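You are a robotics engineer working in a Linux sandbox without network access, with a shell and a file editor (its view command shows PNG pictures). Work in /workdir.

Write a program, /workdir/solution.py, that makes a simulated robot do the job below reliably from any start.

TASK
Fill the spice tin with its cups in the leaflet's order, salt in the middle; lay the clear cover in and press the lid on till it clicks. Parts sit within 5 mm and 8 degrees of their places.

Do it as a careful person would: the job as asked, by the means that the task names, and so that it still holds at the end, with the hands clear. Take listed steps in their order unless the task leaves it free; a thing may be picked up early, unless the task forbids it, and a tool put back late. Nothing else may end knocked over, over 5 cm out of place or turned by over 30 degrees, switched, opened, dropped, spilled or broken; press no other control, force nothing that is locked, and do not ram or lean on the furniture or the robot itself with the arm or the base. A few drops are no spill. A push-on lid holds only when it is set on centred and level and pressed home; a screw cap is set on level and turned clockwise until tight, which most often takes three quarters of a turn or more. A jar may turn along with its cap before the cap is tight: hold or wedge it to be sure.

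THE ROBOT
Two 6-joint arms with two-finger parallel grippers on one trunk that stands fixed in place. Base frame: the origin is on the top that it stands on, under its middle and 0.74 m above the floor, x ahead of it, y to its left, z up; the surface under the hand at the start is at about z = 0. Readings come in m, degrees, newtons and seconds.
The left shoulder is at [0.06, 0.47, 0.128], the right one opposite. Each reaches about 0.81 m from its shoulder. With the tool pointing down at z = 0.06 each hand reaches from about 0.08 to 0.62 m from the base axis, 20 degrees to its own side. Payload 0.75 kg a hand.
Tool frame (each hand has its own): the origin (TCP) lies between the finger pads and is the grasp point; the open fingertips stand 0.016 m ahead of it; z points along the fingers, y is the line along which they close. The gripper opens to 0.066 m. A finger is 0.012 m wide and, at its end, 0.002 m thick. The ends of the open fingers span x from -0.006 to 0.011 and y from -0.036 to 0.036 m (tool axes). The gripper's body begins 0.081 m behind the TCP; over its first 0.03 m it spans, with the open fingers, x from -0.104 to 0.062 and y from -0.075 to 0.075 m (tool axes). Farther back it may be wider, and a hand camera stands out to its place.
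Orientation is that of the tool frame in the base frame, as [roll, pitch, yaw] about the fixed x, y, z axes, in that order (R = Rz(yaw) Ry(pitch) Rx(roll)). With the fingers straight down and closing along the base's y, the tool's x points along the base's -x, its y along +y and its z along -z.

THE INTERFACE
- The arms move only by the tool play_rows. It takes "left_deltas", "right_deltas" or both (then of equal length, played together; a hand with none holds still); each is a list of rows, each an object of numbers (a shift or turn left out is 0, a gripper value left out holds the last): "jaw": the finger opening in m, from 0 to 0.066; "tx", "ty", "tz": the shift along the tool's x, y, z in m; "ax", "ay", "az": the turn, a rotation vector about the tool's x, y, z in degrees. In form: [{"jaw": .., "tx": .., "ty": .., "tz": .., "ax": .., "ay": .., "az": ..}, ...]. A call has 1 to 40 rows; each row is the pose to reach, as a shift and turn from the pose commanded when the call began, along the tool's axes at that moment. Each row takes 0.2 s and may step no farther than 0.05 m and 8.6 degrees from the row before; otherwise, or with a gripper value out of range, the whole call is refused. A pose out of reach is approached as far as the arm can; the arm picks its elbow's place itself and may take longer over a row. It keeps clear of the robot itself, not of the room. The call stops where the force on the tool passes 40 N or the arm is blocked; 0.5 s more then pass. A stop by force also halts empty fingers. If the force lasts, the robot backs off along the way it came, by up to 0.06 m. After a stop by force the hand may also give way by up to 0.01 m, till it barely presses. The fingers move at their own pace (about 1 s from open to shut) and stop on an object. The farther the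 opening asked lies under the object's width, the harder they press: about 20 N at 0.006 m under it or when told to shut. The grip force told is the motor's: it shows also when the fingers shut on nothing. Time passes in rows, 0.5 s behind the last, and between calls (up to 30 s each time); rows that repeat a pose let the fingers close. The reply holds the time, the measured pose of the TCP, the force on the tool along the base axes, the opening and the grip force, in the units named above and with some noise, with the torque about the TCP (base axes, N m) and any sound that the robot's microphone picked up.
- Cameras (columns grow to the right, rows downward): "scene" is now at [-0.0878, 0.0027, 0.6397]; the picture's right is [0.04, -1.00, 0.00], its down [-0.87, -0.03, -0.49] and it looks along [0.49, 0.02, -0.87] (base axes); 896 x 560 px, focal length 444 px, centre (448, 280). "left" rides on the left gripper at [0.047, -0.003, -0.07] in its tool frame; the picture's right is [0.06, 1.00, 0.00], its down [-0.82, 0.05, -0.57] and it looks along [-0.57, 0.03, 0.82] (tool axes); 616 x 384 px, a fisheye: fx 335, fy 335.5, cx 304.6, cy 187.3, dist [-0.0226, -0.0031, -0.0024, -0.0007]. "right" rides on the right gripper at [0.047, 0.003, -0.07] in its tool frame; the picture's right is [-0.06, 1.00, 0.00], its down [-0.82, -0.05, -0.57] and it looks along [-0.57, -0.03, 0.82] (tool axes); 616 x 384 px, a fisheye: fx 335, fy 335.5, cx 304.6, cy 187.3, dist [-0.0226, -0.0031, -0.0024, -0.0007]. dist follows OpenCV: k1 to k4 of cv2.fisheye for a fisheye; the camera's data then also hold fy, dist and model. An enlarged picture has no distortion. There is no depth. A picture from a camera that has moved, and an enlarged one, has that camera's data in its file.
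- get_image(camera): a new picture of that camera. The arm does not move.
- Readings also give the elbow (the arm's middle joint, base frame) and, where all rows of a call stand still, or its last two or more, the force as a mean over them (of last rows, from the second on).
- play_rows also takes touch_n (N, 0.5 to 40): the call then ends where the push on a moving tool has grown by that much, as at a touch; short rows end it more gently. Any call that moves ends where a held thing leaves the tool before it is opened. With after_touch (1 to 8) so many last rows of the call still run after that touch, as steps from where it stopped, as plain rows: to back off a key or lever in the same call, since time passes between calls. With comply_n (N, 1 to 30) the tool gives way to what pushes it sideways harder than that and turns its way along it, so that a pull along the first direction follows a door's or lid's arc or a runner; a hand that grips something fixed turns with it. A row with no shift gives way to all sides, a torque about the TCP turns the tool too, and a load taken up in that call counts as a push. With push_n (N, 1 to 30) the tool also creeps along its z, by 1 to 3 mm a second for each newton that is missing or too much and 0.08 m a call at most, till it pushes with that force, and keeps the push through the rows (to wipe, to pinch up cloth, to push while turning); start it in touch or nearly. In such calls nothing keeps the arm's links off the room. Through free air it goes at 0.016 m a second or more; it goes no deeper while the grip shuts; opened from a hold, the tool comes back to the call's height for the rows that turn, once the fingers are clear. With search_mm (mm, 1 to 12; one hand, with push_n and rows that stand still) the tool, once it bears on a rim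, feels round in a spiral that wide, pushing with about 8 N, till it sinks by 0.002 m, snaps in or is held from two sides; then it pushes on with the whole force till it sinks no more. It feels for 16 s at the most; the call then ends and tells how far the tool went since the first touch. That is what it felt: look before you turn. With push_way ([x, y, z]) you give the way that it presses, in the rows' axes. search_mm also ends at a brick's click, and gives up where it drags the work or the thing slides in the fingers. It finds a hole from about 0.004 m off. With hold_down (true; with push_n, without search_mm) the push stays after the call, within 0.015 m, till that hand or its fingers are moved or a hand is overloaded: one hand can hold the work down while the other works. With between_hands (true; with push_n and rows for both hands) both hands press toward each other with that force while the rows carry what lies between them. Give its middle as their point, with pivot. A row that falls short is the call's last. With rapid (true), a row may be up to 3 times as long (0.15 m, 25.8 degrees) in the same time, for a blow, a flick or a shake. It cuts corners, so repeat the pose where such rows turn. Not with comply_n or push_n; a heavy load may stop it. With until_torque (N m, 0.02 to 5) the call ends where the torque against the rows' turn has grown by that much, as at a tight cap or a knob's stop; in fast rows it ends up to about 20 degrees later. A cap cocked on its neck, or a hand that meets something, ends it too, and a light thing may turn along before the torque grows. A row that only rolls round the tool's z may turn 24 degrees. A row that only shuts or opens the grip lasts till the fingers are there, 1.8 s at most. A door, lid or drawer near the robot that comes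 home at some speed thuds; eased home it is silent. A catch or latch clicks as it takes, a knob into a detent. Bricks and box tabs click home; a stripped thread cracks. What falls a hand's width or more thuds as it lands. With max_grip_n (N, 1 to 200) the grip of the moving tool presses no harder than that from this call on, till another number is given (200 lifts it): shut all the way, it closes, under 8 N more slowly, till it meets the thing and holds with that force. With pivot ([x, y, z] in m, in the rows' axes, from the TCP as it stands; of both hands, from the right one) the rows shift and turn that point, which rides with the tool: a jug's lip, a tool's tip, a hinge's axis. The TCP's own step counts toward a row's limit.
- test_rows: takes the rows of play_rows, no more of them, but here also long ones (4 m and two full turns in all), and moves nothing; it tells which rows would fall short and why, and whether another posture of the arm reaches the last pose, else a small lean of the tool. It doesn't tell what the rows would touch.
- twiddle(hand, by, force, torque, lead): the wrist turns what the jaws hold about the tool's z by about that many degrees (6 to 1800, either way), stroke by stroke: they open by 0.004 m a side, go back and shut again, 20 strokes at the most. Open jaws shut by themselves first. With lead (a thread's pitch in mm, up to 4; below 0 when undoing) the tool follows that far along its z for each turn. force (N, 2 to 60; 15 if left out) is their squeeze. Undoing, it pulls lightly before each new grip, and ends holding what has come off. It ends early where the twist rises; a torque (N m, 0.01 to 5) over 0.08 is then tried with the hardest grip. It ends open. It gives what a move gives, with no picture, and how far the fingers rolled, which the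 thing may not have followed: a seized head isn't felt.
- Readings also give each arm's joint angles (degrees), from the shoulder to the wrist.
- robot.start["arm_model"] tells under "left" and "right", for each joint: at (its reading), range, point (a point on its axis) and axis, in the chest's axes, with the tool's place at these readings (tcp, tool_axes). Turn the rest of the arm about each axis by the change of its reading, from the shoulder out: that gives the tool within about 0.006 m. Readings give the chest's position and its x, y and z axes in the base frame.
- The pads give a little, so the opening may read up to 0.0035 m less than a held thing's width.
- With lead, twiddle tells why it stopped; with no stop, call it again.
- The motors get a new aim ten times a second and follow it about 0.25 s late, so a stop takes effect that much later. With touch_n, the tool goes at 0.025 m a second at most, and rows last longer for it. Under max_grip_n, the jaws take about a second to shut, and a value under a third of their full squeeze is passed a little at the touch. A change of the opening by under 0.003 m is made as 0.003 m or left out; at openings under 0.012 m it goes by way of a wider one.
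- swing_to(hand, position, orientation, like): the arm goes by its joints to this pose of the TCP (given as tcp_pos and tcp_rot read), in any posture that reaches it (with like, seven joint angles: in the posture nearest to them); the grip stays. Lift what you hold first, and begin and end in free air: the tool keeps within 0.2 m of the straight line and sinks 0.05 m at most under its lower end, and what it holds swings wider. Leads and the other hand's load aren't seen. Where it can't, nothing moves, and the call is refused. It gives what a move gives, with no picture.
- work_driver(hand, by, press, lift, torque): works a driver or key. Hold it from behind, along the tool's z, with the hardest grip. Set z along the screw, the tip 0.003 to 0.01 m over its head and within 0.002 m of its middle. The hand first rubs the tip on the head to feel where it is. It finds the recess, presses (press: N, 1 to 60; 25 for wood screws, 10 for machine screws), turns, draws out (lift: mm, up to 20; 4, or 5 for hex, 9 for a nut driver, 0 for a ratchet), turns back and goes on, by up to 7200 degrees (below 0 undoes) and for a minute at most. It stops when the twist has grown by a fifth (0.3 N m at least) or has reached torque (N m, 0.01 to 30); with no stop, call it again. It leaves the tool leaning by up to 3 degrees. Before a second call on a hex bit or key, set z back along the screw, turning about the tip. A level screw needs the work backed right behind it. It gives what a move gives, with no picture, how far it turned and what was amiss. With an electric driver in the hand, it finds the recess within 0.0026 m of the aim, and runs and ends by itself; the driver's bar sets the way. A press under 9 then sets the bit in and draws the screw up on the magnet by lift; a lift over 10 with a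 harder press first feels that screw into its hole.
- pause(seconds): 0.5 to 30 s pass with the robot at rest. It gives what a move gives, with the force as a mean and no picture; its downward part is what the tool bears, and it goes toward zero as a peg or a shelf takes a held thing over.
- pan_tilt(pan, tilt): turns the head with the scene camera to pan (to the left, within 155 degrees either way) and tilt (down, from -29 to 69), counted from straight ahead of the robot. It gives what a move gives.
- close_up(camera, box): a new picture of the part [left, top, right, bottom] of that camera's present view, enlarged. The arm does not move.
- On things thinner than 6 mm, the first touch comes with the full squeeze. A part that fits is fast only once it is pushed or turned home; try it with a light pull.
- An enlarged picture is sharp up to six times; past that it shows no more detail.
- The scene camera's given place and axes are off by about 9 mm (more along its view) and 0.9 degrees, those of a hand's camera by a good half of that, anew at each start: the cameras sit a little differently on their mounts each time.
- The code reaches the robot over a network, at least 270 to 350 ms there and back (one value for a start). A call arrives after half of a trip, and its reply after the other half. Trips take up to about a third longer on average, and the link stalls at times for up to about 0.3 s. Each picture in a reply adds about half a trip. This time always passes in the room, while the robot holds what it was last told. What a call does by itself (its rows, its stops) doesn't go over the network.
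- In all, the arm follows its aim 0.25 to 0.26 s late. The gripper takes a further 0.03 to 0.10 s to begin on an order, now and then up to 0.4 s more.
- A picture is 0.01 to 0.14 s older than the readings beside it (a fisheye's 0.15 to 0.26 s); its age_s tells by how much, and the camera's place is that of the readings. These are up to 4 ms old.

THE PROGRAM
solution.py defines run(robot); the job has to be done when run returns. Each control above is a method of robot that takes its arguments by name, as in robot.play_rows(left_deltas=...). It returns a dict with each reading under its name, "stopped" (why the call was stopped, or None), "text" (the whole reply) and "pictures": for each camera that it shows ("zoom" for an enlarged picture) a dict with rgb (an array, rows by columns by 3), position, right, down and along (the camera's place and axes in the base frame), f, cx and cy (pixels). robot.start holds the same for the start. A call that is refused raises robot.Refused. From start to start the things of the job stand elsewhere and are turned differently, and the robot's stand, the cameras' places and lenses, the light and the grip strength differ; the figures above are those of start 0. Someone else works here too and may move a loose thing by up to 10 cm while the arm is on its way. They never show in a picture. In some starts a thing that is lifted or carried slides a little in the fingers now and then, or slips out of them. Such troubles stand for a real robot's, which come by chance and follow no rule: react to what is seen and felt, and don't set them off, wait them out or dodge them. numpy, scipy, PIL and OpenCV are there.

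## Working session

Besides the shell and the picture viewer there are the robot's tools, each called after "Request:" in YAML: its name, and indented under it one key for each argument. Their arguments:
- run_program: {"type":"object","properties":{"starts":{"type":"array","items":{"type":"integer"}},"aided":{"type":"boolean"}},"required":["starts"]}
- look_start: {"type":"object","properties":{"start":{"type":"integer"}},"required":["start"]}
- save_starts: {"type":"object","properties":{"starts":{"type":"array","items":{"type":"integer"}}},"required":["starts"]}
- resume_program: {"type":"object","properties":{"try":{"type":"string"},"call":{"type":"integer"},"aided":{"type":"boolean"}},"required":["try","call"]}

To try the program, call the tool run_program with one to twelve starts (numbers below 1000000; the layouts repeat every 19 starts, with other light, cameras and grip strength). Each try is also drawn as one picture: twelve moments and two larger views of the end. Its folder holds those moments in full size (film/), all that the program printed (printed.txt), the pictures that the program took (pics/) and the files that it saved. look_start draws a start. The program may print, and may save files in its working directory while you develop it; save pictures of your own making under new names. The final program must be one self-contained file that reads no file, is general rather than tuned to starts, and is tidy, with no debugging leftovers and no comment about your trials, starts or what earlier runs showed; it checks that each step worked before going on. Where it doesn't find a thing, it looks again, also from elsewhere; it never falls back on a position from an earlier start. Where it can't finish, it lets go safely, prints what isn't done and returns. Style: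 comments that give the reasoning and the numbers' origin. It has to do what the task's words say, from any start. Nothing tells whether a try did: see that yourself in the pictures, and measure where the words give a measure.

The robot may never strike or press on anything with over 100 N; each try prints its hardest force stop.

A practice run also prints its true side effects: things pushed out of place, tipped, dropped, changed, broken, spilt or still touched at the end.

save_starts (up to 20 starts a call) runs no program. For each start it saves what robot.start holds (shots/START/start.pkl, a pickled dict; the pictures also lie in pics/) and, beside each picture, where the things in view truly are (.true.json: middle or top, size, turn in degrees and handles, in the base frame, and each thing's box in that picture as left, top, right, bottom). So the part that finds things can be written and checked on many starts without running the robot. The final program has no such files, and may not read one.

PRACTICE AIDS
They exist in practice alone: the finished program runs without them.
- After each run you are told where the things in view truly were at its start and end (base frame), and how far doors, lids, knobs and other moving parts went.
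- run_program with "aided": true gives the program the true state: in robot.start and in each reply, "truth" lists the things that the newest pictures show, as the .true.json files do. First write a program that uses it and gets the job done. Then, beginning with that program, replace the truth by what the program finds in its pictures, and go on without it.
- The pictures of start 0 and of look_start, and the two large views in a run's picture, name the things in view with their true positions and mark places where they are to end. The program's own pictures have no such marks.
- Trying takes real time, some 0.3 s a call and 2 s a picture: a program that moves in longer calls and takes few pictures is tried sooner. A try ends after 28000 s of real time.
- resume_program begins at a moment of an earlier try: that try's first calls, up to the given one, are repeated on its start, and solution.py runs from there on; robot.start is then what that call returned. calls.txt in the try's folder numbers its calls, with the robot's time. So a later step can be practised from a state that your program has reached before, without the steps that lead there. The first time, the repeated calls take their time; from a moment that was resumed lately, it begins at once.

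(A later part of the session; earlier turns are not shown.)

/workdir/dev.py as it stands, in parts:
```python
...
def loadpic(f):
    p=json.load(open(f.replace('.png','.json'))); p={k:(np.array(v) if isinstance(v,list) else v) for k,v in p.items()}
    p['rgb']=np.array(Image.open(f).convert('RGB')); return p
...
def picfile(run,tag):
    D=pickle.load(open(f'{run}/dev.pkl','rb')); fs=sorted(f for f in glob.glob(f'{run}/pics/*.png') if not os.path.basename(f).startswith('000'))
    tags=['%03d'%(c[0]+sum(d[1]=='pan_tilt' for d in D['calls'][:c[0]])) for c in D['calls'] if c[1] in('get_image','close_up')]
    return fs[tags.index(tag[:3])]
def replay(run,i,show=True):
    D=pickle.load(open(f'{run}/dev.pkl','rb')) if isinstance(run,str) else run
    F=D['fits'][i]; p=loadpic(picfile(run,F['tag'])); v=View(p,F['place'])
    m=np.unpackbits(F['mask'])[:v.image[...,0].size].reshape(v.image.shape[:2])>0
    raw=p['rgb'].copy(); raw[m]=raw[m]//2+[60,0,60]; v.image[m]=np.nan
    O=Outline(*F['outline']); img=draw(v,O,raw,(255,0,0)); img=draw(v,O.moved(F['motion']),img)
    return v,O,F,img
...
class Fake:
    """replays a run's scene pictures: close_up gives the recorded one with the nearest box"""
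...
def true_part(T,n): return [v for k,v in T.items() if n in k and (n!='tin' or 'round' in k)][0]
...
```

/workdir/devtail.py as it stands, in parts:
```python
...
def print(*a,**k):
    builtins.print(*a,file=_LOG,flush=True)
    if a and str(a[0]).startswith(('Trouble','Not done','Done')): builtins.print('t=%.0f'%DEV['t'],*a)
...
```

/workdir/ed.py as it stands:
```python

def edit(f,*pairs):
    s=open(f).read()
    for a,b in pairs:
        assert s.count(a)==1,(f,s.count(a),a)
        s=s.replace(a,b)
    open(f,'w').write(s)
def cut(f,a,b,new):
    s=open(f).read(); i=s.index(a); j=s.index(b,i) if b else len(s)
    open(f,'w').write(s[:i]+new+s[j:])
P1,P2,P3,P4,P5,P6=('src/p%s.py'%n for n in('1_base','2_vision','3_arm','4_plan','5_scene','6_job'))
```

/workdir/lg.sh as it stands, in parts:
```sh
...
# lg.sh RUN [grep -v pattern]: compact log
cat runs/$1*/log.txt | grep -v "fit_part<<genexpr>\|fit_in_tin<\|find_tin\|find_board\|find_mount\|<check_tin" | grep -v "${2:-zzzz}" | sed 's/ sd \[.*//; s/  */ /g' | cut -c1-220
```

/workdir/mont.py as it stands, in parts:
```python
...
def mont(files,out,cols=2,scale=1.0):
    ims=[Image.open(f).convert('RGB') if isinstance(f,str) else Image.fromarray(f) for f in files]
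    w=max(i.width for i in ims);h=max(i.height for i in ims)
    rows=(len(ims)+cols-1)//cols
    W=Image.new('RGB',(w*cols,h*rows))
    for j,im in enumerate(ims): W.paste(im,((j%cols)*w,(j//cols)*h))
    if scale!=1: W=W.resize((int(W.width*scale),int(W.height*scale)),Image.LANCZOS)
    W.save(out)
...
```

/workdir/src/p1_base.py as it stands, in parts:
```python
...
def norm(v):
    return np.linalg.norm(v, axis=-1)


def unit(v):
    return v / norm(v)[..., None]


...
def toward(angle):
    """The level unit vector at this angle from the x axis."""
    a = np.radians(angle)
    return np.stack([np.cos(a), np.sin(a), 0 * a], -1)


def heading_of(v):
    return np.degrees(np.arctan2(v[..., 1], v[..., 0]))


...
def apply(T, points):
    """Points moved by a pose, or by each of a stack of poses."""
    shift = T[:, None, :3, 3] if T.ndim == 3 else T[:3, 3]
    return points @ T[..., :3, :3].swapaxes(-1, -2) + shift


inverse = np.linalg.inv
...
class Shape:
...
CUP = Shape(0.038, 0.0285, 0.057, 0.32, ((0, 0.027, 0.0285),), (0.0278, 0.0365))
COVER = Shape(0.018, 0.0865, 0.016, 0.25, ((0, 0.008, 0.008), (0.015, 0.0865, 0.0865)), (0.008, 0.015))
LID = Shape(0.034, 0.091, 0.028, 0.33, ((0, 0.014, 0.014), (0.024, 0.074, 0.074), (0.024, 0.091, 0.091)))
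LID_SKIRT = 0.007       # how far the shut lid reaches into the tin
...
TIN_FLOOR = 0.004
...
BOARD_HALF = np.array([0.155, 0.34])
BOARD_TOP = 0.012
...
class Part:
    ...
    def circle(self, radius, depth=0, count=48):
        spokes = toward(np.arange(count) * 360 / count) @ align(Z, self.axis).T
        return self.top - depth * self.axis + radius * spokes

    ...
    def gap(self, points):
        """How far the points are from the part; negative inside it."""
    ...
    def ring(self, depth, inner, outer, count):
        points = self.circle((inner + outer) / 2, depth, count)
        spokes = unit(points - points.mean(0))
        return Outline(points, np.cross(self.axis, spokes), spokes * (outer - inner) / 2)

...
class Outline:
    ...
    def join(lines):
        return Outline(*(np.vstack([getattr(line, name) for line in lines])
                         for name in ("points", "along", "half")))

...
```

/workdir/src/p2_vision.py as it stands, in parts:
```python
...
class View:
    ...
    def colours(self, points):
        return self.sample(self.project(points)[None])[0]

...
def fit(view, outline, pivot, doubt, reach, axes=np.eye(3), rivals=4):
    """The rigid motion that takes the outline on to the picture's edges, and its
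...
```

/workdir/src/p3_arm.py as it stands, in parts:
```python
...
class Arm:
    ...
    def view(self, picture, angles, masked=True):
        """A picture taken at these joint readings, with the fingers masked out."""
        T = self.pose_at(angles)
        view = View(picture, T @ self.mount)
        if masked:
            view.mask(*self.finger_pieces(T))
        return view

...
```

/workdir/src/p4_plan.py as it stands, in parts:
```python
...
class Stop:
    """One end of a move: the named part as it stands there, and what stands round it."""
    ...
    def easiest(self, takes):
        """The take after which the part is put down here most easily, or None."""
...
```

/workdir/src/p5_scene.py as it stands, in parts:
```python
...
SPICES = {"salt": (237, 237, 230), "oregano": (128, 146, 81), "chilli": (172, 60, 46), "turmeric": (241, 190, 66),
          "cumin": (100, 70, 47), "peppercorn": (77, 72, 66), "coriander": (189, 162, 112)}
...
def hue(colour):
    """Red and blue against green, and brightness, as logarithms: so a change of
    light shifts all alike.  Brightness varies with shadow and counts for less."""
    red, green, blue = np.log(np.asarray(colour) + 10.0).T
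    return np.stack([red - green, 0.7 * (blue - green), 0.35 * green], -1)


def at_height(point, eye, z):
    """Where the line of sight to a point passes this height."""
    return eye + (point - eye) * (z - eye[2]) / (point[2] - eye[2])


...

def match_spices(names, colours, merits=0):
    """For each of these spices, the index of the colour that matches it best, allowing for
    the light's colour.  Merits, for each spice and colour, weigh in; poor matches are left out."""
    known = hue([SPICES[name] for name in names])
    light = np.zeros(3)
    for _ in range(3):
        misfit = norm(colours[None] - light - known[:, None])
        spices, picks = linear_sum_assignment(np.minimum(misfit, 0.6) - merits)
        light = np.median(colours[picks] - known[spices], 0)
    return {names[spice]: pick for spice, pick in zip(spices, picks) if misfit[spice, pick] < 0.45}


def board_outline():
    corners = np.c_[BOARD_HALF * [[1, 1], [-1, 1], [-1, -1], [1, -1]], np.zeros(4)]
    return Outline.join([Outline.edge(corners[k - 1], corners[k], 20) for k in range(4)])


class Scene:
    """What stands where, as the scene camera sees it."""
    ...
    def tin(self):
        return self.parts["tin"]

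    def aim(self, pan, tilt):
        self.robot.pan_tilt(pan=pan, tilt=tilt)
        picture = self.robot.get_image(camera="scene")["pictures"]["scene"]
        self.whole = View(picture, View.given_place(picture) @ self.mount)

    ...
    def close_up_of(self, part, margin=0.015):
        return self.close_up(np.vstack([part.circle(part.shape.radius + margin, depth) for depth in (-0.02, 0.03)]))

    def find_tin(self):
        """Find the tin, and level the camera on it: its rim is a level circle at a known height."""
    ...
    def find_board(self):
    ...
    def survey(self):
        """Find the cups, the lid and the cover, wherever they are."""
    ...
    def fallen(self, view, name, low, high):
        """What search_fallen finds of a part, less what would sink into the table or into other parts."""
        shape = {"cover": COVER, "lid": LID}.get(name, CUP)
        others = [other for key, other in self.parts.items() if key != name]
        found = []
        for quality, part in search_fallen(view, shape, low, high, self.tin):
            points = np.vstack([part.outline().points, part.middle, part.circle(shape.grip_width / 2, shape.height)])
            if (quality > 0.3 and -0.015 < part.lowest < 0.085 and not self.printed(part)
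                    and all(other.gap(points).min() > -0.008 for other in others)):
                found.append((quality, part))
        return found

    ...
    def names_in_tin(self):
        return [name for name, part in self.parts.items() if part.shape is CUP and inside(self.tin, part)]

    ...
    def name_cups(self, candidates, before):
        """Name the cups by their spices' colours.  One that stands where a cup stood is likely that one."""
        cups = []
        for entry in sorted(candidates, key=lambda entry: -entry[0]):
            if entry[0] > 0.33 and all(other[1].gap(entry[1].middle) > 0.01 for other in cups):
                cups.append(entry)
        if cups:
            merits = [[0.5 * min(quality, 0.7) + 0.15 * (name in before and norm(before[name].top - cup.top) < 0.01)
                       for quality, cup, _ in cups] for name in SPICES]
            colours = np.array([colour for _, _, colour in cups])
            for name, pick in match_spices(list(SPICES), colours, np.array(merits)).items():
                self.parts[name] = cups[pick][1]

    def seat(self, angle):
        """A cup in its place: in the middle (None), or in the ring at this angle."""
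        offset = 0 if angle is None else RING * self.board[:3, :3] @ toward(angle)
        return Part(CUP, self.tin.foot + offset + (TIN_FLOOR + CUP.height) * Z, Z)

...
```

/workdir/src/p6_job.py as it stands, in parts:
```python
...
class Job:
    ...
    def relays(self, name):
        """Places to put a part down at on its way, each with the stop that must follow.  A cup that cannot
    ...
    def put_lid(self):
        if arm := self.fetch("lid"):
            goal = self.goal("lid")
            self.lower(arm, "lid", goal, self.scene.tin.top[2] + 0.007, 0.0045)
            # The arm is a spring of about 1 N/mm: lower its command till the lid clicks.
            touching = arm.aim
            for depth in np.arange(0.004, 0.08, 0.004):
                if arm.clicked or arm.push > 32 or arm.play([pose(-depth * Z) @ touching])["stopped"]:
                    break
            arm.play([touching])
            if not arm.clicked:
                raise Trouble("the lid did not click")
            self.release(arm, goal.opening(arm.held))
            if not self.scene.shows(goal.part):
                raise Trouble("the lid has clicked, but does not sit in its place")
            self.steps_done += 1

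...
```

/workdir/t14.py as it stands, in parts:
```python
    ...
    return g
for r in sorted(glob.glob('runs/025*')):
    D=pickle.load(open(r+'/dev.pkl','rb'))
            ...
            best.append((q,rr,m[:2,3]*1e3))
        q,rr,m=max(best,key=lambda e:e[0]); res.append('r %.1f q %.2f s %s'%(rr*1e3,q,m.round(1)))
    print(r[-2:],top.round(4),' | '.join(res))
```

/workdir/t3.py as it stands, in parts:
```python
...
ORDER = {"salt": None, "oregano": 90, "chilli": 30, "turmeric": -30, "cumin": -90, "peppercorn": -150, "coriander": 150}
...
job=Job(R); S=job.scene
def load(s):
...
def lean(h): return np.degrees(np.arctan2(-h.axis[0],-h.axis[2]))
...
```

```bash
cd /workdir && cat > t15.py <<'E'
from dev import *
for r in sorted(glob.glob('runs/025*')):
    D=pickle.load(open(r+'/dev.pkl','rb'))
    for shape,z,rings in ((COVER,0.030,((0,0.008),(0.015,0.0865))),(LID,0.046,((0.024,0.074),(0.024,0.091)))):
        I=[i for i,F in enumerate(D['fits']) if F['who'].startswith('fit_part<<genexpr>') and F['tag'].endswith('zoom') and abs(np.ptp(F['outline'][0][:,0])/2-shape.radius)<0.001]
        v,O,F,_=replay(r,I[0]); top=at_height(apply(F['motion'],F['pivot']),v.eye,z); res=['z %.1f'%(apply(F['motion'],F['pivot'])[2]*1e3)]
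        for depth,r0 in rings:
            best=[]
            for rr in np.arange(r0-0.001,r0+0.0021,0.0002):
                m,q=fit(v,Part(LID,top,Z).ring(depth,rr,rr,192),top,[0.001,0.001,0,0,0,0],3)
                best.append((q,rr,m[:2,3]*1e3))
            q,rr,m=max(best,key=lambda e:e[0]); res.append('r %.1f q %.2f s %s'%(rr*1e3,q,m.round(1)))
        print(r[-2:],' | '.join(res))
E
python t15.py; sed -n 440,492p runs/025_start40/log.txt | cut -c1-170; grep -h '"name": "clear cover"' -A12 shots/0/pics/000_scene.true.json | head -30; python -c "
import json
for t in json.load(open('shots/0/pics/000_scene.true.json'))['things']: print(t['name'],t.get('size'))"
```

```text
39 z 35.9 | r 8.2 q 0.83 s [0. 0.] | r 87.3 q 0.68 s [-0.1 -0. ]
39 z 52.7 | r 74.6 q 0.78 s [ 0.5 -0.5] | r 92.0 q 0.85 s [-0.2  0.2]
40 z 35.7 | r 8.0 q 0.86 s [-0. -0.] | r 87.3 q 0.67 s [-0.1 -0. ]
40 z 52.5 | r 74.6 q 0.85 s [ 0.6 -0.3] | r 92.0 q 0.76 s [-0.3  0.1]
41 z 35.9 | r 8.2 q 0.88 s [0. 0.] | r 87.5 q 0.68 s [-0.1 -0. ]
41 z 52.5 | r 74.8 q 0.80 s [ 0.6 -0.4] | r 92.0 q 0.74 s [-0.4  0.2]
42 z 36.2 | r 8.2 q 0.89 s [0.1 0. ] | r 87.3 q 0.59 s [-0.1 -0. ]
42 z 53.3 | r 74.8 q 0.76 s [ 0.5 -0.5] | r 92.0 q 0.83 s [-0.2  0.2]
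43 z 36.4 | r 8.0 q 0.88 s [0. 0.] | r 87.3 q 0.55 s [-0.2 -0. ]
43 z 52.5 | r 74.8 q 0.75 s [ 0.5 -0.4] | r 92.0 q 0.74 s [-0.3  0.2]
44 z 36.3 | r 8.2 q 0.94 s [0. 0.] | r 87.5 q 0.51 s [-0.  -0.1]
44 z 52.9 | r 74.6 q 0.81 s [ 0.6 -0.4] | r 92.2 q 0.73 s [-0.3  0.1]
45 z 36.5 | r 8.0 q 0.89 s [0. 0.] | r 87.5 q 0.59 s [-0.1 -0. ]
45 z 52.5 | r 74.6 q 0.78 s [ 0.5 -0.4] | r 92.0 q 0.76 s [-0.3  0.2]
46 z 36.4 | r 8.2 q 0.97 s [ 0.1 -0. ] | r 87.5 q 0.44 s [-0.  -0.1]
46 z 52.2 | r 75.0 q 0.15 s [ 1.  -0.7] | r 92.6 q 0.14 s [0.1 0.6]
   step[330] z 135.2 err r,t,z [ 0.3  0.2 -0.1] rot [-0.  -0.3  0. ] way [-0.  1. -1.] trim [-0.   -0.07 -0.18] bend 54
   fit 334_zoom shows<put_cover q 0.77 shift [-0.5 -1.1  1.3] turn [-0.  -0.4  0. ]
   fit 335_zoom fit_part<<genexpr> q 0.54 shift [-0.   0.   0.3] turn [0.  0.1 0. ]
   fit 338_right fit_part<sight q 0.75 shift [-3.4 -1.4 -4.1] turn [0.3 0.1 0. ]
   step[337] z 89.6 err r,t,z [-0.2 -1.2  1.4] rot [ 0.4 -0.1  0.2] way [-1. -1.  1.] trim [ 0.22 -0.12  0.02] bend 90
   fit 340_right fit_part<sight q 0.64 shift [ 0.4 -0.4 -0.3] turn [0.3 0.1 0. ]
   step[339] z 64.8 err r,t,z [-0.1 -1.   0.3] rot [-0.3  0.2 -0.2] way [-1. -1.  1.] trim [ 0.21 -0.08  0.1 ] bend 91
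   step[340] z 57.4 err r,t,z [0.  1.1 0.1] rot [-0.1  0.1 -0.1] way [-1. -1.  1.] trim [ 0.09 -0.06  0.14] bend 91
   step[341] z 54.5 err r,t,z [0.3 0.  0.5] rot [-0.1 -0.1 -0.1] way [-1. -1.  1.] trim [ 0.05 -0.07  0.18] bend 91
   step[343] z 75.9 err r,t,z [-0.8  0.8 -2.2] rot [0.2 0.3 0.1] way [-0.  1. -1.] trim [-0.01  0.1  -0.09] bend 90
   fit 346_right check_hold<_c q 0.50 shift [-0.3 -0.2  0.5] turn [ 0.6 -0.  -0. ]
   held lid [ 1.7 -0.2  4.2] axis [-15.   -0.5] op 0.0271
   fit 349_right check_hold<_c q 0.56 shift [-0.1 -0.   0. ] turn [ 0.1 -0.3  0. ]
   held lid [ 1.8 -0.1  4.2] axis [-14.8  -0.3] op 0.0271
   fit 349_right sight_place<lower q 0.64 shift [ 0.1 -0.5  0.7] turn [-0.2  0.7 -2. ]
   step[348] z 124.6 err r,t,z [-2.2 -0.6 -1.6] rot [ 0.1  0.4 -0. ] way [-1. -1.  1.] trim [ 0.06 -0.12 -0.35] bend 48
   step[349] z 119.3 err r,t,z [-0.6  0.  -0.9] rot [-0.2  0.3  0.1] way [ 1. -1.  1.] trim [-0.04 -0.05 -0.3 ] bend 48
   fit 352_right check_hold<_c q 0.56 shift [ 0.   0.  -0.1] turn [-0.1  0.1 -0. ]
   held lid [ 1.8 -0.1  4.2] axis [-14.9  -0.3] op 0.0271
   fit 352_right sight_place<lower q 0.65 shift [ 0.4 -0.6  0.6] turn [-0.2  0.6 -2. ]
   step[351] z 119.0 err r,t,z [ 0.5 -0.  -1.2] rot [ 0.1  0.1 -0.1] way [-1.  1.  1.] trim [ 0.03  0.15 -0.15] bend 49
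   step[352] z 113.5 err r,t,z [ 0.5 -0.3  3.5] rot [ 0.1 -0.4 -0.2] way [-0.  1.  1.] trim [ 0.03 -0.01 -0.07] bend 50
   step[353] z 111.8 err r,t,z [ 0.4 -0.1  3.5] rot [ 0.1 -0.4 -0.4] way [-0. -1.  1.] trim [ 0.04 -0.18 -0.03] bend 50
   step[354] z 111.7 err r,t,z [ 0.5 -0.2  4.9] rot [ 0.1 -0.7 -0.5] way [-0. -1.  1.] trim [ 0.04 -0.51 -0.11] bend 51
   fit 358_right check_hold<_c q 0.59 shift [0.  0.1 0.1] turn [ 2.2 -0.9 -0. ]
   held lid [ 2.  -0.1  4.1] axis [-12.6  -0.5] op 0.0271
   step[357] z 117.9 err r,t,z [-1.7 -0.3 -5.2] rot [ 0.1  0.6 -0. ] way [-0. -1. -1.] trim [ 0.04  0.12 -0.32] bend 50
   fit 360_right check_hold<_c q 0.57 shift [0. 0. 0.] turn [ 0.1 -0.1 -0. ]
   held lid [ 2.  -0.1  4.1] axis [-12.5  -0.4] op 0.0271
   fit 360_right sight_place<lower q 0.69 shift [ 0.3 -0.5  0.5] turn [-0.2  0.6 -2. ]
   step[359] z 122.6 err r,t,z [ 0.1 -0.4  2.6] rot [ 0.  -0.2 -0.2] way [-0. -1. -1.] trim [ 0.06  0.01 -0.24] bend 45
   step[360] z 121.6 err r,t,z [1.7 0.1 1.7] rot [-0.1 -0.2 -0.3] way [-0. -1. -1.] trim [0.02 0.14 0.17] bend 44
   step[361] z 114.9 err r,t,z [ 0.1  0.2 -5.1] rot [-0.1  0.2  0. ] way [-0. -1.  1.] trim [-0.01  0.31 -0.27] bend 46
   step[362] z 116.8 err r,t,z [-1.   0.3 -3.1] rot [-0.   0.5  0. ] way [-0. -1. -1.] trim [-0.03  0.44 -0.08] bend 45
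   step[363] z 119.0 err r,t,z [ 0.9  0.7 -0.9] rot [ 0.1 -0.   0.1] way [-0. -1. -1.] trim [-0.06  0.59  0.07] bend 45
   step[364] z 111.3 err r,t,z [ 0.7 -0.2  1.4] rot [ 0.3 -0.  -0. ] way [-0. -1.  1.] trim [0.02 0.67 0.3 ] bend 46
   step[365] z 111.1 err r,t,z [ 0.7 -0.2  4.8] rot [ 0.2 -0.5 -0.1] way [ 1. -1.  1.] trim [0.06 0.45 0.41] bend 47
   step[366] z 111.0 err r,t,z [ 0.6 -0.2  4.9] rot [ 0.  -0.8 -0.3] way [ 1. -1.  1.] trim [0.06 0.05 0.2 ] bend 48
   step[367] z 111.1 err r,t,z [ 0.7 -0.2  5.1] rot [ 0.1 -0.5 -0.3] way [ 0. -1. -1.] trim [ 0.03 -0.19  0.13] bend 47
   fit 371_right check_hold<_c q 0.63 shift [-0.   0.1  0.2] turn [2.3 0.1 0. ]
   held lid [ 2.2 -0.2  3.9] axis [-10.5  -1.6] op 0.0271
   step[370] z 121.7 err r,t,z [-0.3  0.1 -1.1] rot [ 0.   0.1 -0. ] way [ 0. -1. -1.] trim [ 0.    0.01 -0.11] bend 45
   fit 373_right check_hold<_c q 0.62 shift [-0. -0.  0.] turn [-0.1  0.  -0. ]
   held lid [ 2.2 -0.2  3.9] axis [-10.7  -1.5] op 0.0271
   fit 373_right sight_place<lower q 0.67 shift [ 0.8 -0.   0.7] turn [-0.2  0.6 -1.9]
   step[372] z 120.4 err r,t,z [-0.2  0.5  0.4] rot [ 0.   0.1 -0. ] way [ 1. -1. -1.] trim [-0.03  0.04  0.  ] bend 42
   step[373] z 111.2 err r,t,z [0.7 0.9 1. ] rot [ 0.  -0.1 -0.1] way [ 0. -1.  1.] trim [-0.06  0.09  0.2 ] bend 43
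   step[374] z 110.9 err r,t,z [0.9 0.6 4.6] rot [-0.  -0.6 -0.2] way [-1. -1.  1.] trim [-0.05 -0.15  0.26] bend 44
   fit 378_right check_hold<_c q 0.63 shift [-0.1 -0.2  0.2] turn [-1.7  1.6 -0. ]
   held lid [ 2.  -0.3  3.7] axis [-12.9  -2.2] op 0.0271
   step[377] z 121.5 err r,t,z [-0.6  0.  -1.2] rot [ 0.   0.1 -0.1] way [-0. -1. -1.] trim [ 0.   -0.03 -0.18] bend 42
Trouble: the lid catches on something on its way in
   step[379] z 144.1 err r,t,z [-0.8  0.1 -0.2] rot [ 0.   0.1 -0. ] way [-0. -1. -1.] trim [-0.   -0.12 -0.35] bend 38
{"time_s": 0.0, "things": [{"name": "round spice tin", "centre": [0.32, -0.005, 0.043], "size": [0.183, 0.183, 0.062], "yaw": -90.0, "tilt": 0, "foot_top_z": [0.012, 0.074], "box": [407, 180, 524, 292]}, {"name": "salt cup", "centre": [0.186, -0.249, 0.025], "size": [0.057, 0.057, 0.038], "yaw": 154.0, "tilt": 16, "foot_top_z": [-0.003, 0.054], "box": [602, 302, 648, 342]}, {"name": "turmeric cup", "centre": [0.223, 0.32, 0.031], "size": [0.057, 0.057, 0.038], "yaw": 165.0, "tilt": 0, "foot_top_z": [0.012, 0.05], "box": [231, 261, 276, 304]}, {"name": "chilli cup", "centre": [0.477, -0.005, 0.031], "size": [0.057, 0.057, 0.038], "yaw": -90.0, "tilt": 0, "foot_top_z": [0.012, 0.05], "box": [452, 149, 484, 181]}, {"name": "oregano cup", "centre": [0.196, -0.156, 0.027], "size": [0.057, 0.057, 0.038], "yaw": 119.0, "tilt": 21, "foot_top_z": [-0.005, 0.059], "box": [541, 293, 584, 332]}, {"name": "coriander cup", "centre": [0.477, 0.083, 0.031], "size": [0.057, 0.057, 0.038], "yaw": -90.0, "tilt": 0, "foot_top_z": [0.012, 0.05], "box": [402, 147, 434, 184]}, {"name": "peppercorn cup", "centre": [0.198, 0.157, 0.027], "size": [0.057, 0.057, 0.038], "yaw": 71.0, "tilt": 23, "foot_top_z": [-0.004, 0.059], "box": [335, 284, 376, 322]}, {"name":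 "cumin cup", "centre": [0.465, -0.084, 0.031], "size": [0.057, 0.057, 0.038], "yaw": -13.0, "tilt": 0, "foot_top_z": [0.012, 0.05], "box": [495, 155, 527, 192]}, {"name": "clear cover", "centre": [0.429, 0.279, 0.021], "size": [0.173, 0.173, 0.018], "yaw": -90.0, "tilt": 0, "foot_top_z": [0.012, 0.03], "box": [261, 154, 358, 228]}, {"name": "spice tin lid", "centre": [0.413, -0.237, 0.029], "size": [0.182, 0.182, 0.034], "yaw": -90.0, "tilt": 0, "foot_top_z": [0.012, 0.046], "box": [546, 164, 651, 248]}, {"name": "dark wooden board", "centre": [0.365, -0.005, 0.006], "size": [0.68, 0.31, 0.012], "yaw": -90.0, "tilt": 0, "foot_top_z": [0.0, 0.012], "box": [259, 152, 680, 317]}, {"name": "spice tin leaflet", "centre": [0.625, -0.005, 0.133], "size": [0.42, 0.193, 0.265], "yaw": -90.0, "tilt": 0, "foot_top_z": [0.0, 0.265], "box": [347, 0, 606, 162]}, {"name": "red napkin", "centre": [0.356, 0.485, 0.021], "corners": [[0.276, 0.422, 0.007], [0.341, 0.385, 0.003], [0.406, 0.58, 0.016], [0.35, 0.577, 0.014]], "top_z": 0.06, "own_corners": [[0.315, 0.506, 0.001], [0.341, 0.385, 0.003], [0.331, 0.545, 0.03], [0.366, 0.573, 0.001]], "lies_open": 0.2, "box": [129, 180, 242, 260]}]}
round spice tin [0.183, 0.183, 0.062]
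salt cup [0.057, 0.057, 0.038]
turmeric cup [0.057, 0.057, 0.038]
chilli cup [0.057, 0.057, 0.038]
oregano cup [0.057, 0.057, 0.038]
coriander cup [0.057, 0.057, 0.038]
peppercorn cup [0.057, 0.057, 0.038]
cumin cup [0.057, 0.057, 0.038]
clear cover [0.173, 0.173, 0.018]
spice tin lid [0.182, 0.182, 0.034]
dark wooden board [0.68, 0.31, 0.012]
spice tin leaflet [0.42, 0.193, 0.265]
red napkin None
```

```bash
cd /workdir && python - <<'E'
from ed import *
edit(P1,("COVER = Shape(0.018, 0.0865, 0.016, 0.25, ((0, 0.008, 0.008), (0.015, 0.0865, 0.0865)), (0.008, 0.015))","COVER = Shape(0.018, 0.0874, 0.016, 0.25, ((0, 0.008, 0.008), (0.015, 0.0874, 0.0874)), (0.008, 0.015))"),
("LID = Shape(0.034, 0.091, 0.028, 0.33, ((0, 0.014, 0.014), (0.024, 0.074, 0.074), (0.024, 0.091, 0.091)))","LID = Shape(0.034, 0.092, 0.028, 0.33, ((0, 0.014, 0.014), (0.024, 0.0748, 0.0748), (0.024, 0.092, 0.092)))"))
edit(P6,("self.scene.tin.top[2] + 0.007, 0.0045)","self.scene.tin.top[2] + 0.007, 0.004)"))
E
cat t3.py; python - <<'E'
import pickle,glob,numpy as np,collections
Q=[]
for r in sorted(glob.glob('/workdir/runs/025*')):
    D=pickle.load(open(r+'/dev.pkl','rb')); q=collections.defaultdict(list)
    for F in D['fits']:
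        if F['who'].startswith('fit_part<<genexpr>') and F['tag'].endswith('zoom'): q[F['tag']].append(F['q'])
    print(r[-2:],[round(max(v),2) for v in q.values() if len(v)>1])
E
```

```text
from dev import *
# planner over the 19 layouts with true positions
ORDER = {"salt": None, "oregano": 90, "chilli": 30, "turmeric": -30, "cumin": -90, "peppercorn": -150, "coriander": 150}
st=pickle.load(open('shots/0/start.pkl','rb'))
class R: start=st
job=Job(R); S=job.scene
def load(s):
    T=truth_of(s); P={}
    def mk(n,sh):
        c=np.array(T[n]['centre']); ax=turn(-T[n].get('tilt',0)*Y)@Z
        return Part(sh,c+ax*sh.height/2,ax)
    for n in ORDER: P[n]=mk(n+' cup',CUP)
    tin=P['tin']=mk('round spice tin',TIN); P['cover']=mk('clear cover',COVER); P['lid']=mk('spice tin lid',LID)
    b=T.get('dark wooden board') or dict(centre=[tin.top[0],0,0],yaw=-90)
    S.parts=P; S.board=pose(np.r_[b['centre'][:2],0],spin(b['yaw']+90,Z))
def lean(h): return np.degrees(np.arctan2(-h.axis[0],-h.axis[2]))
if __name__=='__main__':
  for s in range(19):
    load(s); P=S.parts; tin=S.tin
    out=[]; t0=time.time()
    for n in list(ORDER)+['cover','lid']:
        if n=='cover': g=Part(COVER, S.seat(None).top + COVER.height * Z, Z); dr=(0,)
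        elif n=='lid': g=Part(LID, tin.top + (LID.height - LID_SKIRT) * Z, Z); dr=(0,)
        else: g=S.room_at(ORDER[n],n); dr=(0,.004,.008)
        goal=Stop(S,n,g,dr)
        m=goal.easiest(Stop(S,n,P[n]).takes(job.arms)); P[n]=g
        if m: c,_,d=goal.best(m.arm,m.held)
        out.append('%s%3d %4.1f%s'%(m.arm.side[0],round(lean(m.held)),m.cost+c,' v'[int(d>0)]) if m else '    -     ')
    print('%2d'%s,'|'.join(out),'%.1fs'%(time.time()-t0))
39 [np.float64(0.57), np.float64(0.62), np.float64(0.6), np.float64(0.7), np.float64(0.56), np.float64(0.65), np.float64(0.65), np.float64(0.68)]
40 [np.float64(0.59), np.float64(0.64), np.float64(0.46), np.float64(0.7), np.float64(0.53), np.float64(0.61), np.float64(0.68), np.float64(0.55)]
41 [np.float64(0.62), np.float64(0.6), np.float64(0.46), np.float64(0.68), np.float64(0.54), np.float64(0.63), np.float64(0.55)]
42 [np.float64(0.6), np.float64(0.59), np.float64(0.57), np.float64(0.65), np.float64(0.61), np.float64(0.67), np.float64(0.56)]
43 [np.float64(0.64), np.float64(0.66), np.float64(0.51), np.float64(0.7), np.float64(0.74), np.float64(0.61), np.float64(0.7), np.float64(0.53)]
44 [np.float64(0.66), np.float64(0.71), np.float64(0.54), np.float64(0.66), np.float64(0.62), np.float64(0.64), np.float64(0.67)]
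45 [np.float64(0.55), np.float64(0.68), np.float64(0.53), np.float64(0.7), np.float64(0.6), np.float64(0.67), np.float64(0.54)]
46 [np.float64(0.54), np.float64(0.61), np.float64(0.52), np.float64(0.63), np.float64(0.59), np.float64(0.59), np.float64(0.55), np.float64(0.58)]
```

```bash
cd /workdir && cat > t16.py <<'E'
from t3 import *
# lying cups: can they be stood up?
rng=np.random.default_rng(int(sys.argv[2]) if len(sys.argv)>2 else 0); job.order=ORDER; names=list(ORDER); res=Counter()
mode=sys.argv[1]
for trial in range(30):
    s=int(rng.integers(19)); load(s); k=int(rng.integers(7)); name=names[k]; P=S.parts; home=P[name].middle
    for n in names[:k]: P[n]=S.seat(ORDER[n])
    for _ in range(500):
        ax=toward(rng.uniform(0,360))
        if mode=='out':
            c=home+rng.uniform(0,1)*(S.tin.top-home)+rng.normal(0,0.03,3)
            x,y,_=apply(inverse(S.board),c); c[2]=CUP.radius+BOARD_TOP*(abs(x)<BOARD_HALF[0])*(abs(y)<BOARD_HALF[1])
            if norm((c-S.tin.top)[:2])<0.1 or x>0.125: continue
        else:
            c=S.tin.top+rng.uniform(0,0.06)*toward(rng.uniform(0,360)); c[2]=BOARD_TOP+TIN_FLOOR+CUP.radius+CUP.height*(mode=='top')
            if mode=='top' and min([9]+[norm((P[n].top-c)[:2]) for n in names[:k]])>0.03: continue
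        part=Part(CUP,c+ax*0.019,ax); pts=np.vstack([part.circle(0.028,d) for d in (0,0.019,0.038)])
        if all(o.gap(pts).min()>-0.001 for n,o in P.items() if n!=name): break
    else: continue
    P[name]=part; t0=time.time()
    takes=Stop(S,name,part).takes(job.arms); out='notake' if not takes else 'norelay'; info=''
    if takes:
      for stop,following in job.relays(name):
        take=stop.easiest(takes)
        if take and following.easiest(stop.takes(job.arms)):
            out='direct' if stop.part.tilt<40 else 'two'; info='%s lean %.0f end %d cost %.1f + %.1f'%(take.arm.side,lean(take.held),abs(take.held.axis[1])>.7,take.cost,stop.best(take.arm,take.held)[0]); break
    res[out]+=1; print(s,name,c.round(3),'head %.0f'%heading_of(ax),out,info,'%.0fs'%(time.time()-t0),flush=True)
print(res)
E
(timeout 550 python t16.py out > /tmp/o1.txt &  timeout 550 python t16.py in > /tmp/o2.txt; wait); cat /tmp/o1.txt /tmp/o2.txt
```

```text
16 cumin [ 0.424 -0.105  0.04 ] head 97 direct left lean -35 end 0 cost 4.3 + 5.9 2s
9 cumin [ 0.434 -0.162  0.04 ] head -51 direct right lean -45 end 0 cost 4.6 + 4.9 2s
0 turmeric [0.26  0.224 0.04 ] head 108 direct left lean -45 end 0 cost 3.1 + 1.1 1s
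9 cumin [ 0.433 -0.052  0.04 ] head 129 direct left lean 45 end 0 cost 9.3 + 1.6 1s
14 chilli [ 0.439 -0.035  0.04 ] head -77 two right lean -180 end 1 cost 3.1 + 0.0 1s
10 oregano [ 0.176 -0.198  0.028] head 71 direct right lean 55 end 0 cost 2.9 + 2.3 1s
16 oregano [ 0.125 -0.097  0.028] head -21 direct right lean 55 end 0 cost 1.9 + 2.3 1s
7 turmeric [0.274 0.151 0.04 ] head -16 direct left lean 55 end 0 cost 1.7 + 2.3 1s
11 coriander [0.382 0.087 0.04 ] head 93 two left lean 0 end 1 cost 2.4 + 0.0 1s
15 cumin [ 0.451 -0.139  0.04 ] head 131 direct right lean 65 end 0 cost 2.2 + 7.3 2s
12 coriander [0.45  0.044 0.04 ] head 114 direct left lean 55 end 0 cost 2.3 + 1.8 1s
10 coriander [0.425 0.009 0.04 ] head -158 two right lean -85 end 0 cost 2.4 + 0.2 1s
5 salt [ 0.258 -0.188  0.04 ] head -7 direct right lean 65 end 0 cost 1.8 + 3.3 1s
10 cumin [ 0.464 -0.141  0.04 ] head 115 direct right lean 65 end 0 cost 1.6 + 7.3 2s
17 cumin [ 0.451 -0.132  0.04 ] head -14 two right lean -85 end 0 cost 2.0 + 0.1 1s
13 peppercorn [0.192 0.115 0.04 ] head 33 direct left lean 55 end 0 cost 1.8 + 2.3 2s
9 coriander [0.435 0.007 0.04 ] head 141 direct left lean 55 end 0 cost 9.3 + 1.8 1s
5 cumin [ 0.433 -0.114  0.04 ] head -150 direct right lean 65 end 0 cost 7.6 + 5.2 2s
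15 turmeric [0.253 0.17  0.04 ] head 101 direct left lean 45 end 0 cost 2.3 + 1.6 1s
11 coriander [0.381 0.131 0.04 ] head 131 direct left lean -45 end 0 cost 3.1 + 1.1 2s
10 salt [ 0.275 -0.323  0.04 ] head -159 direct right lean 65 end 0 cost 3.0 + 5.2 1s
14 cumin [ 0.41  -0.135  0.04 ] head -27 direct right lean -45 end 0 cost 8.7 + 4.9 2s
3 peppercorn [0.192 0.055 0.028] head 172 two left lean -95 end 0 cost 1.6 + 0.0 1s
8 oregano [ 0.29  -0.205  0.04 ] head -9 direct right lean 45 end 0 cost 2.2 + 1.5 1s
11 peppercorn [0.262 0.171 0.04 ] head 154 direct left lean 45 end 0 cost 3.6 + 1.7 2s
7 peppercorn [0.224 0.064 0.04 ] head -3 direct left lean 55 end 0 cost 2.8 + 2.4 2s
14 coriander [ 0.426 -0.055  0.04 ] head 82 two right lean -180 end 1 cost 6.1 + 0.5 1s
0 cumin [ 0.439 -0.055  0.04 ] head 109 two right lean 115 end 0 cost 2.5 + 0.4 1s
8 turmeric [0.276 0.081 0.04 ] head -5 direct left lean 65 end 0 cost 2.1 + 3.1 1s
8 coriander [0.452 0.062 0.04 ] head 94 direct left lean 55 end 0 cost 2.0 + 1.9 1s
Counter({'direct': 23, 'two': 7})
16 cumin [ 0.217 -0.031  0.044] head 32 direct left lean 45 end 0 cost 5.4 + 1.5 1s
8 salt [ 0.311 -0.068  0.044] head 115 direct right lean 55 end 0 cost 2.0 + 2.5 1s
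11 oregano [0.22  0.047 0.044] head -2 direct left lean 55 end 0 cost 1.7 + 2.5 1s
0 chilli [ 0.353 -0.054  0.044] head -64 direct right lean -45 end 0 cost 6.7 + 1.2 1s
0 chilli [ 0.262 -0.006  0.044] head -7 direct right lean 45 end 0 cost 4.6 + 1.5 1s
9 peppercorn [ 0.27  -0.051  0.044] head -169 direct right lean 55 end 0 cost 9.2 + 2.6 2s
14 turmeric [ 0.283 -0.084  0.044] head -131 direct right lean 35 end 0 cost 6.8 + 0.9 2s
11 oregano [0.246 0.091 0.044] head -79 direct right lean -45 end 0 cost 3.2 + 1.3 1s
6 turmeric [0.268 0.008 0.044] head 170 direct left lean 55 end 0 cost 9.6 + 2.3 1s
5 peppercorn [ 0.267 -0.029  0.044] head 157 direct left lean 65 end 0 cost 8.2 + 7.2 2s
16 peppercorn [ 0.216 -0.023  0.044] head -83 direct right lean -35 end 0 cost 9.7 + 0.7 2s
15 peppercorn [ 0.264 -0.087  0.044] head -75 direct right lean 55 end 0 cost 9.0 + 2.3 2s
12 cumin [ 0.283 -0.091  0.044] head 26 direct right lean 55 end 0 cost 3.5 + 2.3 2s
18 peppercorn [ 0.267 -0.06   0.044] head -163 direct right lean 45 end 0 cost 9.4 + 3.1 2s
18 oregano [ 0.311 -0.109  0.044] head -108 direct right lean -45 end 0 cost 6.6 + 1.2 1s
0 cumin [ 0.301 -0.06   0.044] head 79 direct left lean 45 end 0 cost 6.2 + 3.9 2s
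15 oregano [ 0.26  -0.073  0.044] head 39 direct right lean 65 end 0 cost 4.9 + 7.3 1s
7 peppercorn [ 0.277 -0.091  0.044] head -40 direct right lean 55 end 0 cost 8.0 + 6.7 2s
0 peppercorn [ 0.267 -0.014  0.044] head -160 direct right lean 65 end 0 cost 9.7 + 8.0 2s
6 chilli [ 0.346 -0.055  0.044] head 111 direct right lean 65 end 0 cost 2.1 + 7.3 1s
2 peppercorn [0.269 0.048 0.044] head -26 direct right lean 55 end 0 cost 4.2 + 2.5 2s
5 cumin [ 0.269 -0.069  0.044] head 172 direct right lean 65 end 0 cost 9.3 + 5.2 2s
1 chilli [ 0.268 -0.003  0.044] head -12 direct right lean 65 end 0 cost 5.6 + 7.6 2s
11 turmeric [0.315 0.01  0.044] head 125 direct left lean 65 end 0 cost 2.5 + 5.2 2s
3 cumin [ 0.273 -0.085  0.044] head 30 direct right lean 55 end 0 cost 3.8 + 2.3 2s
18 cumin [ 0.317 -0.105  0.044] head 107 two right lean -180 end 1 cost 3.1 + 0.0 1s
4 oregano [ 0.21  -0.002  0.044] head 150 direct left lean 55 end 0 cost 9.6 + 6.7 1s
10 salt [ 0.344 -0.012  0.044] head -96 direct right lean 55 end 0 cost 2.2 + 2.5 1s
Counter({'direct': 27, 'two': 1})
```

```bash
cd /workdir && cat > t13.py <<'E'
from dev import *
# suspects on recorded surveys
ims=[]
for run,name in (('020_start10','oregano'),('018_start2','cumin')):
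    D=pickle.load(open(f'runs/{run}/dev.pkl','rb')); first=[c[0] for c in D['calls'] if c[1]=='pan_tilt'][-1]
    R=Fake('runs/'+run,first); S=Scene(R); S.aim(0,60); S.find_tin(); S.find_board()
    nc=S.name_cups
    def spy(c,b):
        for q,p,col in sorted(c,key=lambda e:-e[0]):
            if q>0.3: print('    cand q%.2f'%q,p.top.round(3),'t%.0f'%p.tilt,' '.join('%s %.2f'%(n[:4],norm(col-hue(SPICES[n]))) for n in SPICES))
        nc(c,b)
    S.name_cups=spy; S.survey(); T=D['truth']
    off=S.tin.middle-true_part(T,'tin')['centre']; print(run,{n:'%.0f t%.0f'%(1e3*norm(p.middle-off-true_part(T,n)['centre']),p.tilt) for n,p in S.parts.items()})
    v=S.close_up_of(S.tin); ims.append(loadpic(R.last)['rgb'])
mont(ims,'pics/a.png',2,0.8)
E
rm -f pics/a.png; python t13.py
```

```text
    cand q0.84 [ 0.308 -0.033  0.054] t0 salt 0.03 oreg 0.44 chil 1.07 turm 0.72 cumi 0.58 pepp 0.42 cori 0.32
    cand q0.84 [ 0.308 -0.033  0.054] t0 salt 0.03 oreg 0.44 chil 1.07 turm 0.72 cumi 0.58 pepp 0.42 cori 0.32
    cand q0.71 [0.172 0.173 0.043] t16 salt 0.41 oreg 0.46 chil 0.84 turm 0.70 cumi 0.27 pepp 0.06 cori 0.32
    cand q0.70 [0.265 0.26  0.051] t0 salt 0.68 oreg 0.43 chil 1.06 turm 0.10 cumi 0.61 pepp 0.74 cori 0.46
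    cand q0.70 [0.264 0.26  0.051] t0 salt 0.81 oreg 0.56 chil 1.04 turm 0.12 cumi 0.66 pepp 0.83 cori 0.57
    cand q0.61 [0.473 0.028 0.048] t0 salt 0.29 oreg 0.36 chil 0.86 turm 0.44 cumi 0.35 pepp 0.39 cori 0.08
    cand q0.56 [ 0.474 -0.061  0.046] t1 salt 1.07 oreg 1.16 chil 0.07 turm 0.97 cumi 0.68 pepp 0.94 cori 0.89
    cand q0.56 [ 0.475 -0.151  0.046] t1 salt 0.55 oreg 0.55 chil 0.60 turm 0.54 cumi 0.07 pepp 0.36 cori 0.31
    cand q0.41 [ 0.134 -0.205  0.042] t27 salt 0.29 oreg 0.40 chil 0.88 turm 0.65 cumi 0.30 pepp 0.12 cori 0.23
    cand q0.31 [ 0.267 -0.031  0.093] t20 salt 0.02 oreg 0.42 chil 1.07 turm 0.70 cumi 0.57 pepp 0.41 cori 0.31
020_start10 {'tin': '0 t0', 'lid': '3 t0', 'cover': '3 t0', 'salt': '1 t0', 'oregano': '5 t27', 'chilli': '6 t1', 'turmeric': '4 t0', 'cumin': '6 t1', 'peppercorn': '3 t16', 'coriander': '4 t0'}
    cand q0.92 [0.303 0.108 0.054] t0 salt 0.47 oreg 0.15 chil 1.09 turm 0.52 cumi 0.45 pepp 0.35 cori 0.33
    cand q0.92 [0.303 0.108 0.054] t0 salt 0.47 oreg 0.15 chil 1.09 turm 0.52 cumi 0.45 pepp 0.35 cori 0.33
    cand q0.92 [0.355 0.076 0.054] t0 salt 1.06 oreg 1.12 chil 0.09 turm 0.98 cumi 0.62 pepp 0.87 cori 0.87
    cand q0.92 [0.355 0.076 0.054] t0 salt 1.06 oreg 1.12 chil 0.09 turm 0.98 cumi 0.62 pepp 0.87 cori 0.87
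    cand q0.89 [0.354 0.017 0.054] t0 salt 0.84 oreg 0.59 chil 0.92 turm 0.19 cumi 0.57 pepp 0.78 cori 0.57
    cand q0.89 [0.354 0.017 0.054] t0 salt 0.84 oreg 0.59 chil 0.92 turm 0.19 cumi 0.57 pepp 0.78 cori 0.57
    cand q0.83 [0.304 0.048 0.054] t0 salt 0.06 oreg 0.38 chil 1.03 turm 0.68 cumi 0.50 pepp 0.33 cori 0.26
    cand q0.83 [0.304 0.048 0.054] t0 salt 0.06 oreg 0.38 chil 1.03 turm 0.68 cumi 0.50 pepp 0.33 cori 0.26
    cand q0.79 [0.219 0.225 0.05 ] t0 salt 0.51 oreg 0.51 chil 0.90 turm 0.78 cumi 0.33 pepp 0.12 cori 0.43
    cand q0.59 [0.221 0.226 0.048] t4 salt 0.51 oreg 0.51 chil 0.90 turm 0.78 cumi 0.33 pepp 0.12 cori 0.43
    cand q0.55 [0.463 0.132 0.051] t0 salt 0.35 oreg 0.31 chil 0.83 turm 0.45 cumi 0.24 pepp 0.28 cori 0.09
    cand q0.34 [0.26  0.04  0.096] t13 salt 0.09 oreg 0.37 chil 1.03 turm 0.69 cumi 0.49 pepp 0.31 cori 0.26
    cand q0.33 [0.253 0.096 0.107] t11 salt 0.45 oreg 0.15 chil 1.09 turm 0.53 cumi 0.45 pepp 0.34 cori 0.33
018_start2 {'tin': '0 t0', 'lid': '6 t0', 'cover': '5 t0', 'salt': '61 t13', 'oregano': '1 t0', 'chilli': '2 t0', 'turmeric': '2 t0', 'peppercorn': '3 t0', 'coriander': '3 t0'}
```

View /workdir/pics/a.png

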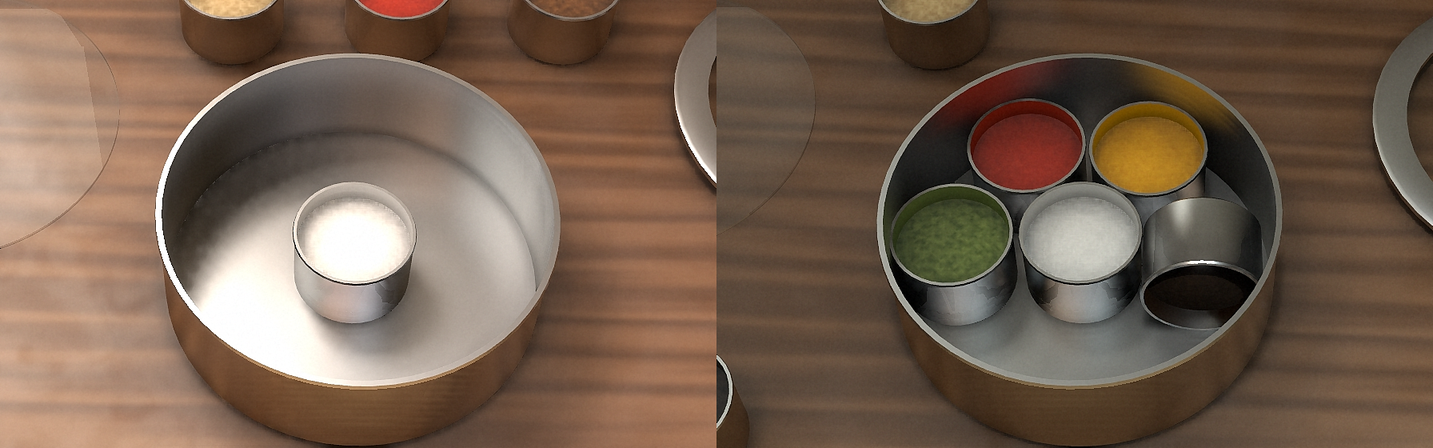

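```bash
cd /workdir && python - <<'E'
from ed import *
cut(P5,"def match_spices(","def board_outline",'''def match_spices(names, colours, weights=1):
    """For each of these spices, the index of the colour that matches it best, allowing for the light's
    colour.  Weights tell how much each pairing is trusted.  A spice without a near match is left out."""
    known = hue([SPICES[name] for name in names])
    light = np.zeros(3)
    for _ in range(3):
        misfit = norm(colours[None] - light - known[:, None])
        spices, picks = linear_sum_assignment(weights * np.exp(-(misfit / 0.25) ** 2), maximize=True)
        light = np.median(colours[picks] - known[spices], 0)
    DEVMIS.append({names[spice]: round(misfit[spice, pick],2) for spice, pick in zip(spices, picks)})
    return {names[spice]: pick for spice, pick in zip(spices, picks) if misfit[spice, pick] < 0.33}
DEVMIS=[]

def in_line(part, other, eye):
    """Whether two fits lie on one line of sight, and so are of one thing."""
    return part.shape is other.shape and norm(np.cross(part.middle - other.middle, unit(other.middle - eye))) < 0.02


''')
edit(P5,('''            if entry[0] > 0.33 and all(other[1].gap(entry[1].middle) > 0.01 for other in cups):
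''','''            if entry[0] > 0.33 and all(cup.gap(entry[1].middle) > 0.01 and not in_line(entry[1], cup, self.whole.eye)
                                       for _, cup, _ in cups):
'''),
('''            merits = [[0.5 * min(quality, 0.7) + 0.15 * (name in before and norm(before[name].top - cup.top) < 0.01)
                       for quality, cup, _ in cups] for name in SPICES]
''','''            weights = [[min(quality, 0.7) + 0.3 * (name in before and norm(before[name].top - cup.top) < 0.01)
                        for quality, cup, _ in cups] for name in SPICES]
'''),("np.array(merits)).items()","np.array(weights)).items()"),
("and all(other.gap(points).min() > -0.008 for other in others)):","and all(other.gap(points).min() > -0.008 and not in_line(part, other, view.eye) for other in others)):"))
E
cat > t17.py <<'E'
from dev import *
# replay every survey
for run in sorted(sum([glob.glob('runs/'+a+'*') for a in sys.argv[1:]],[])):
    D=pickle.load(open(run+'/dev.pkl','rb')); firsts=[c[0] for c in D['calls'] if c[1]=='pan_tilt']
    for first,last in list(zip(firsts,firsts[1:]+[10**9]))[:3]:
      try:
        C=[c for c in D['calls'] if first<=c[0]<last and c[1]=='close_up']
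        big=[k for k,c in enumerate(C) if np.ptp(c[2]['box'][::2])>330]
        if len(big)<4: continue
        R=Fake(run,first,C[big[3]+1][0] if len(C)>big[3]+1 else last); S=Scene(R); S.aim(0,60); S.find_tin(); S.find_board(); S.survey()
        print(run[5:],first,len(S.parts),len(S.names_in_tin()),' '.join('%s %.2f'%(n[:4],m) for n,m in DEVMIS[-1].items()),flush=True)
      except Trouble as t: print(run,first,t)
E
(timeout 560 python t17.py 025 > /tmp/o1.txt & timeout 560 python t17.py 023 020_start1 018_start2 > /tmp/o2.txt; wait); cat /tmp/o1.txt /tmp/o2.txt
```

```text
runs/025_start39 331 the tin was not found
runs/025_start41 326 the tin was not found
runs/025_start41 373 the tin was not found
runs/025_start42 312 the tin was not found
runs/025_start42 359 the tin was not found
runs/025_start43 347 the tin was not found
025_start44 3 10 0 salt 0.10 oreg 0.06 chil 0.01 turm 0.14 cumi 0.02 pepp 0.03 cori 0.01
runs/025_start44 321 the tin was not found
runs/025_start44 358 the tin was not found
runs/025_start45 315 the tin was not found
runs/025_start45 373 the tin was not found
runs/025_start46 340 the tin was not found
020_start13 3 10 0 salt 0.04 oreg 0.02 chil 0.01 turm 0.13 cumi 0.01 pepp 0.05 cori 0.01
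020_start18 3 10 0 salt 0.10 oreg 0.12 chil 0.00 turm 0.19 cumi 0.03 pepp 0.04 cori 0.00
020_start18 220 10 6 salt 0.04 oreg 0.05 chil 0.05 turm 0.15 cumi 0.10 pepp 0.03 cori 0.01
020_start18 228 10 6 salt 0.04 oreg 0.05 chil 0.04 turm 0.16 cumi 0.10 pepp 0.03 cori 0.01
023_start19 3 10 0 salt 0.01 oreg 0.01 chil 0.02 turm 0.12 cumi 0.01 pepp 0.03 cori 0.00
023_start21 3 10 0 salt 0.02 oreg 0.01 chil 0.01 turm 0.18 cumi 0.01 pepp 0.03 cori 0.01
023_start22 3 10 0 salt 0.05 oreg 0.05 chil 0.02 turm 0.05 cumi 0.03 pepp 0.02 cori 0.01
023_start23 3 10 0 salt 0.05 oreg 0.03 chil 0.00 turm 0.15 cumi 0.03 pepp 0.03 cori 0.00
023_start24 3 10 0 salt 0.03 oreg 0.02 chil 0.02 turm 0.04 cumi 0.01 pepp 0.01 cori 0.00
023_start25 3 10 0 salt 0.02 oreg 0.02 chil 0.00 turm 0.06 cumi 0.01 pepp 0.01 cori 0.01
023_start26 3 10 0 salt 0.07 oreg 0.03 chil 0.05 turm 0.15 cumi 0.04 pepp 0.01 cori 0.01
023_start27 3 10 0 salt 0.04 oreg 0.01 chil 0.02 turm 0.11 cumi 0.02 pepp 0.04 cori 0.02
023_start28 3 10 0 salt 0.02 oreg 0.03 chil 0.02 turm 0.14 cumi 0.05 pepp 0.05 cori 0.03
023_start30 3 10 0 salt 0.02 oreg 0.03 chil 0.01 turm 0.04 cumi 0.02 pepp 0.03 cori 0.01
```

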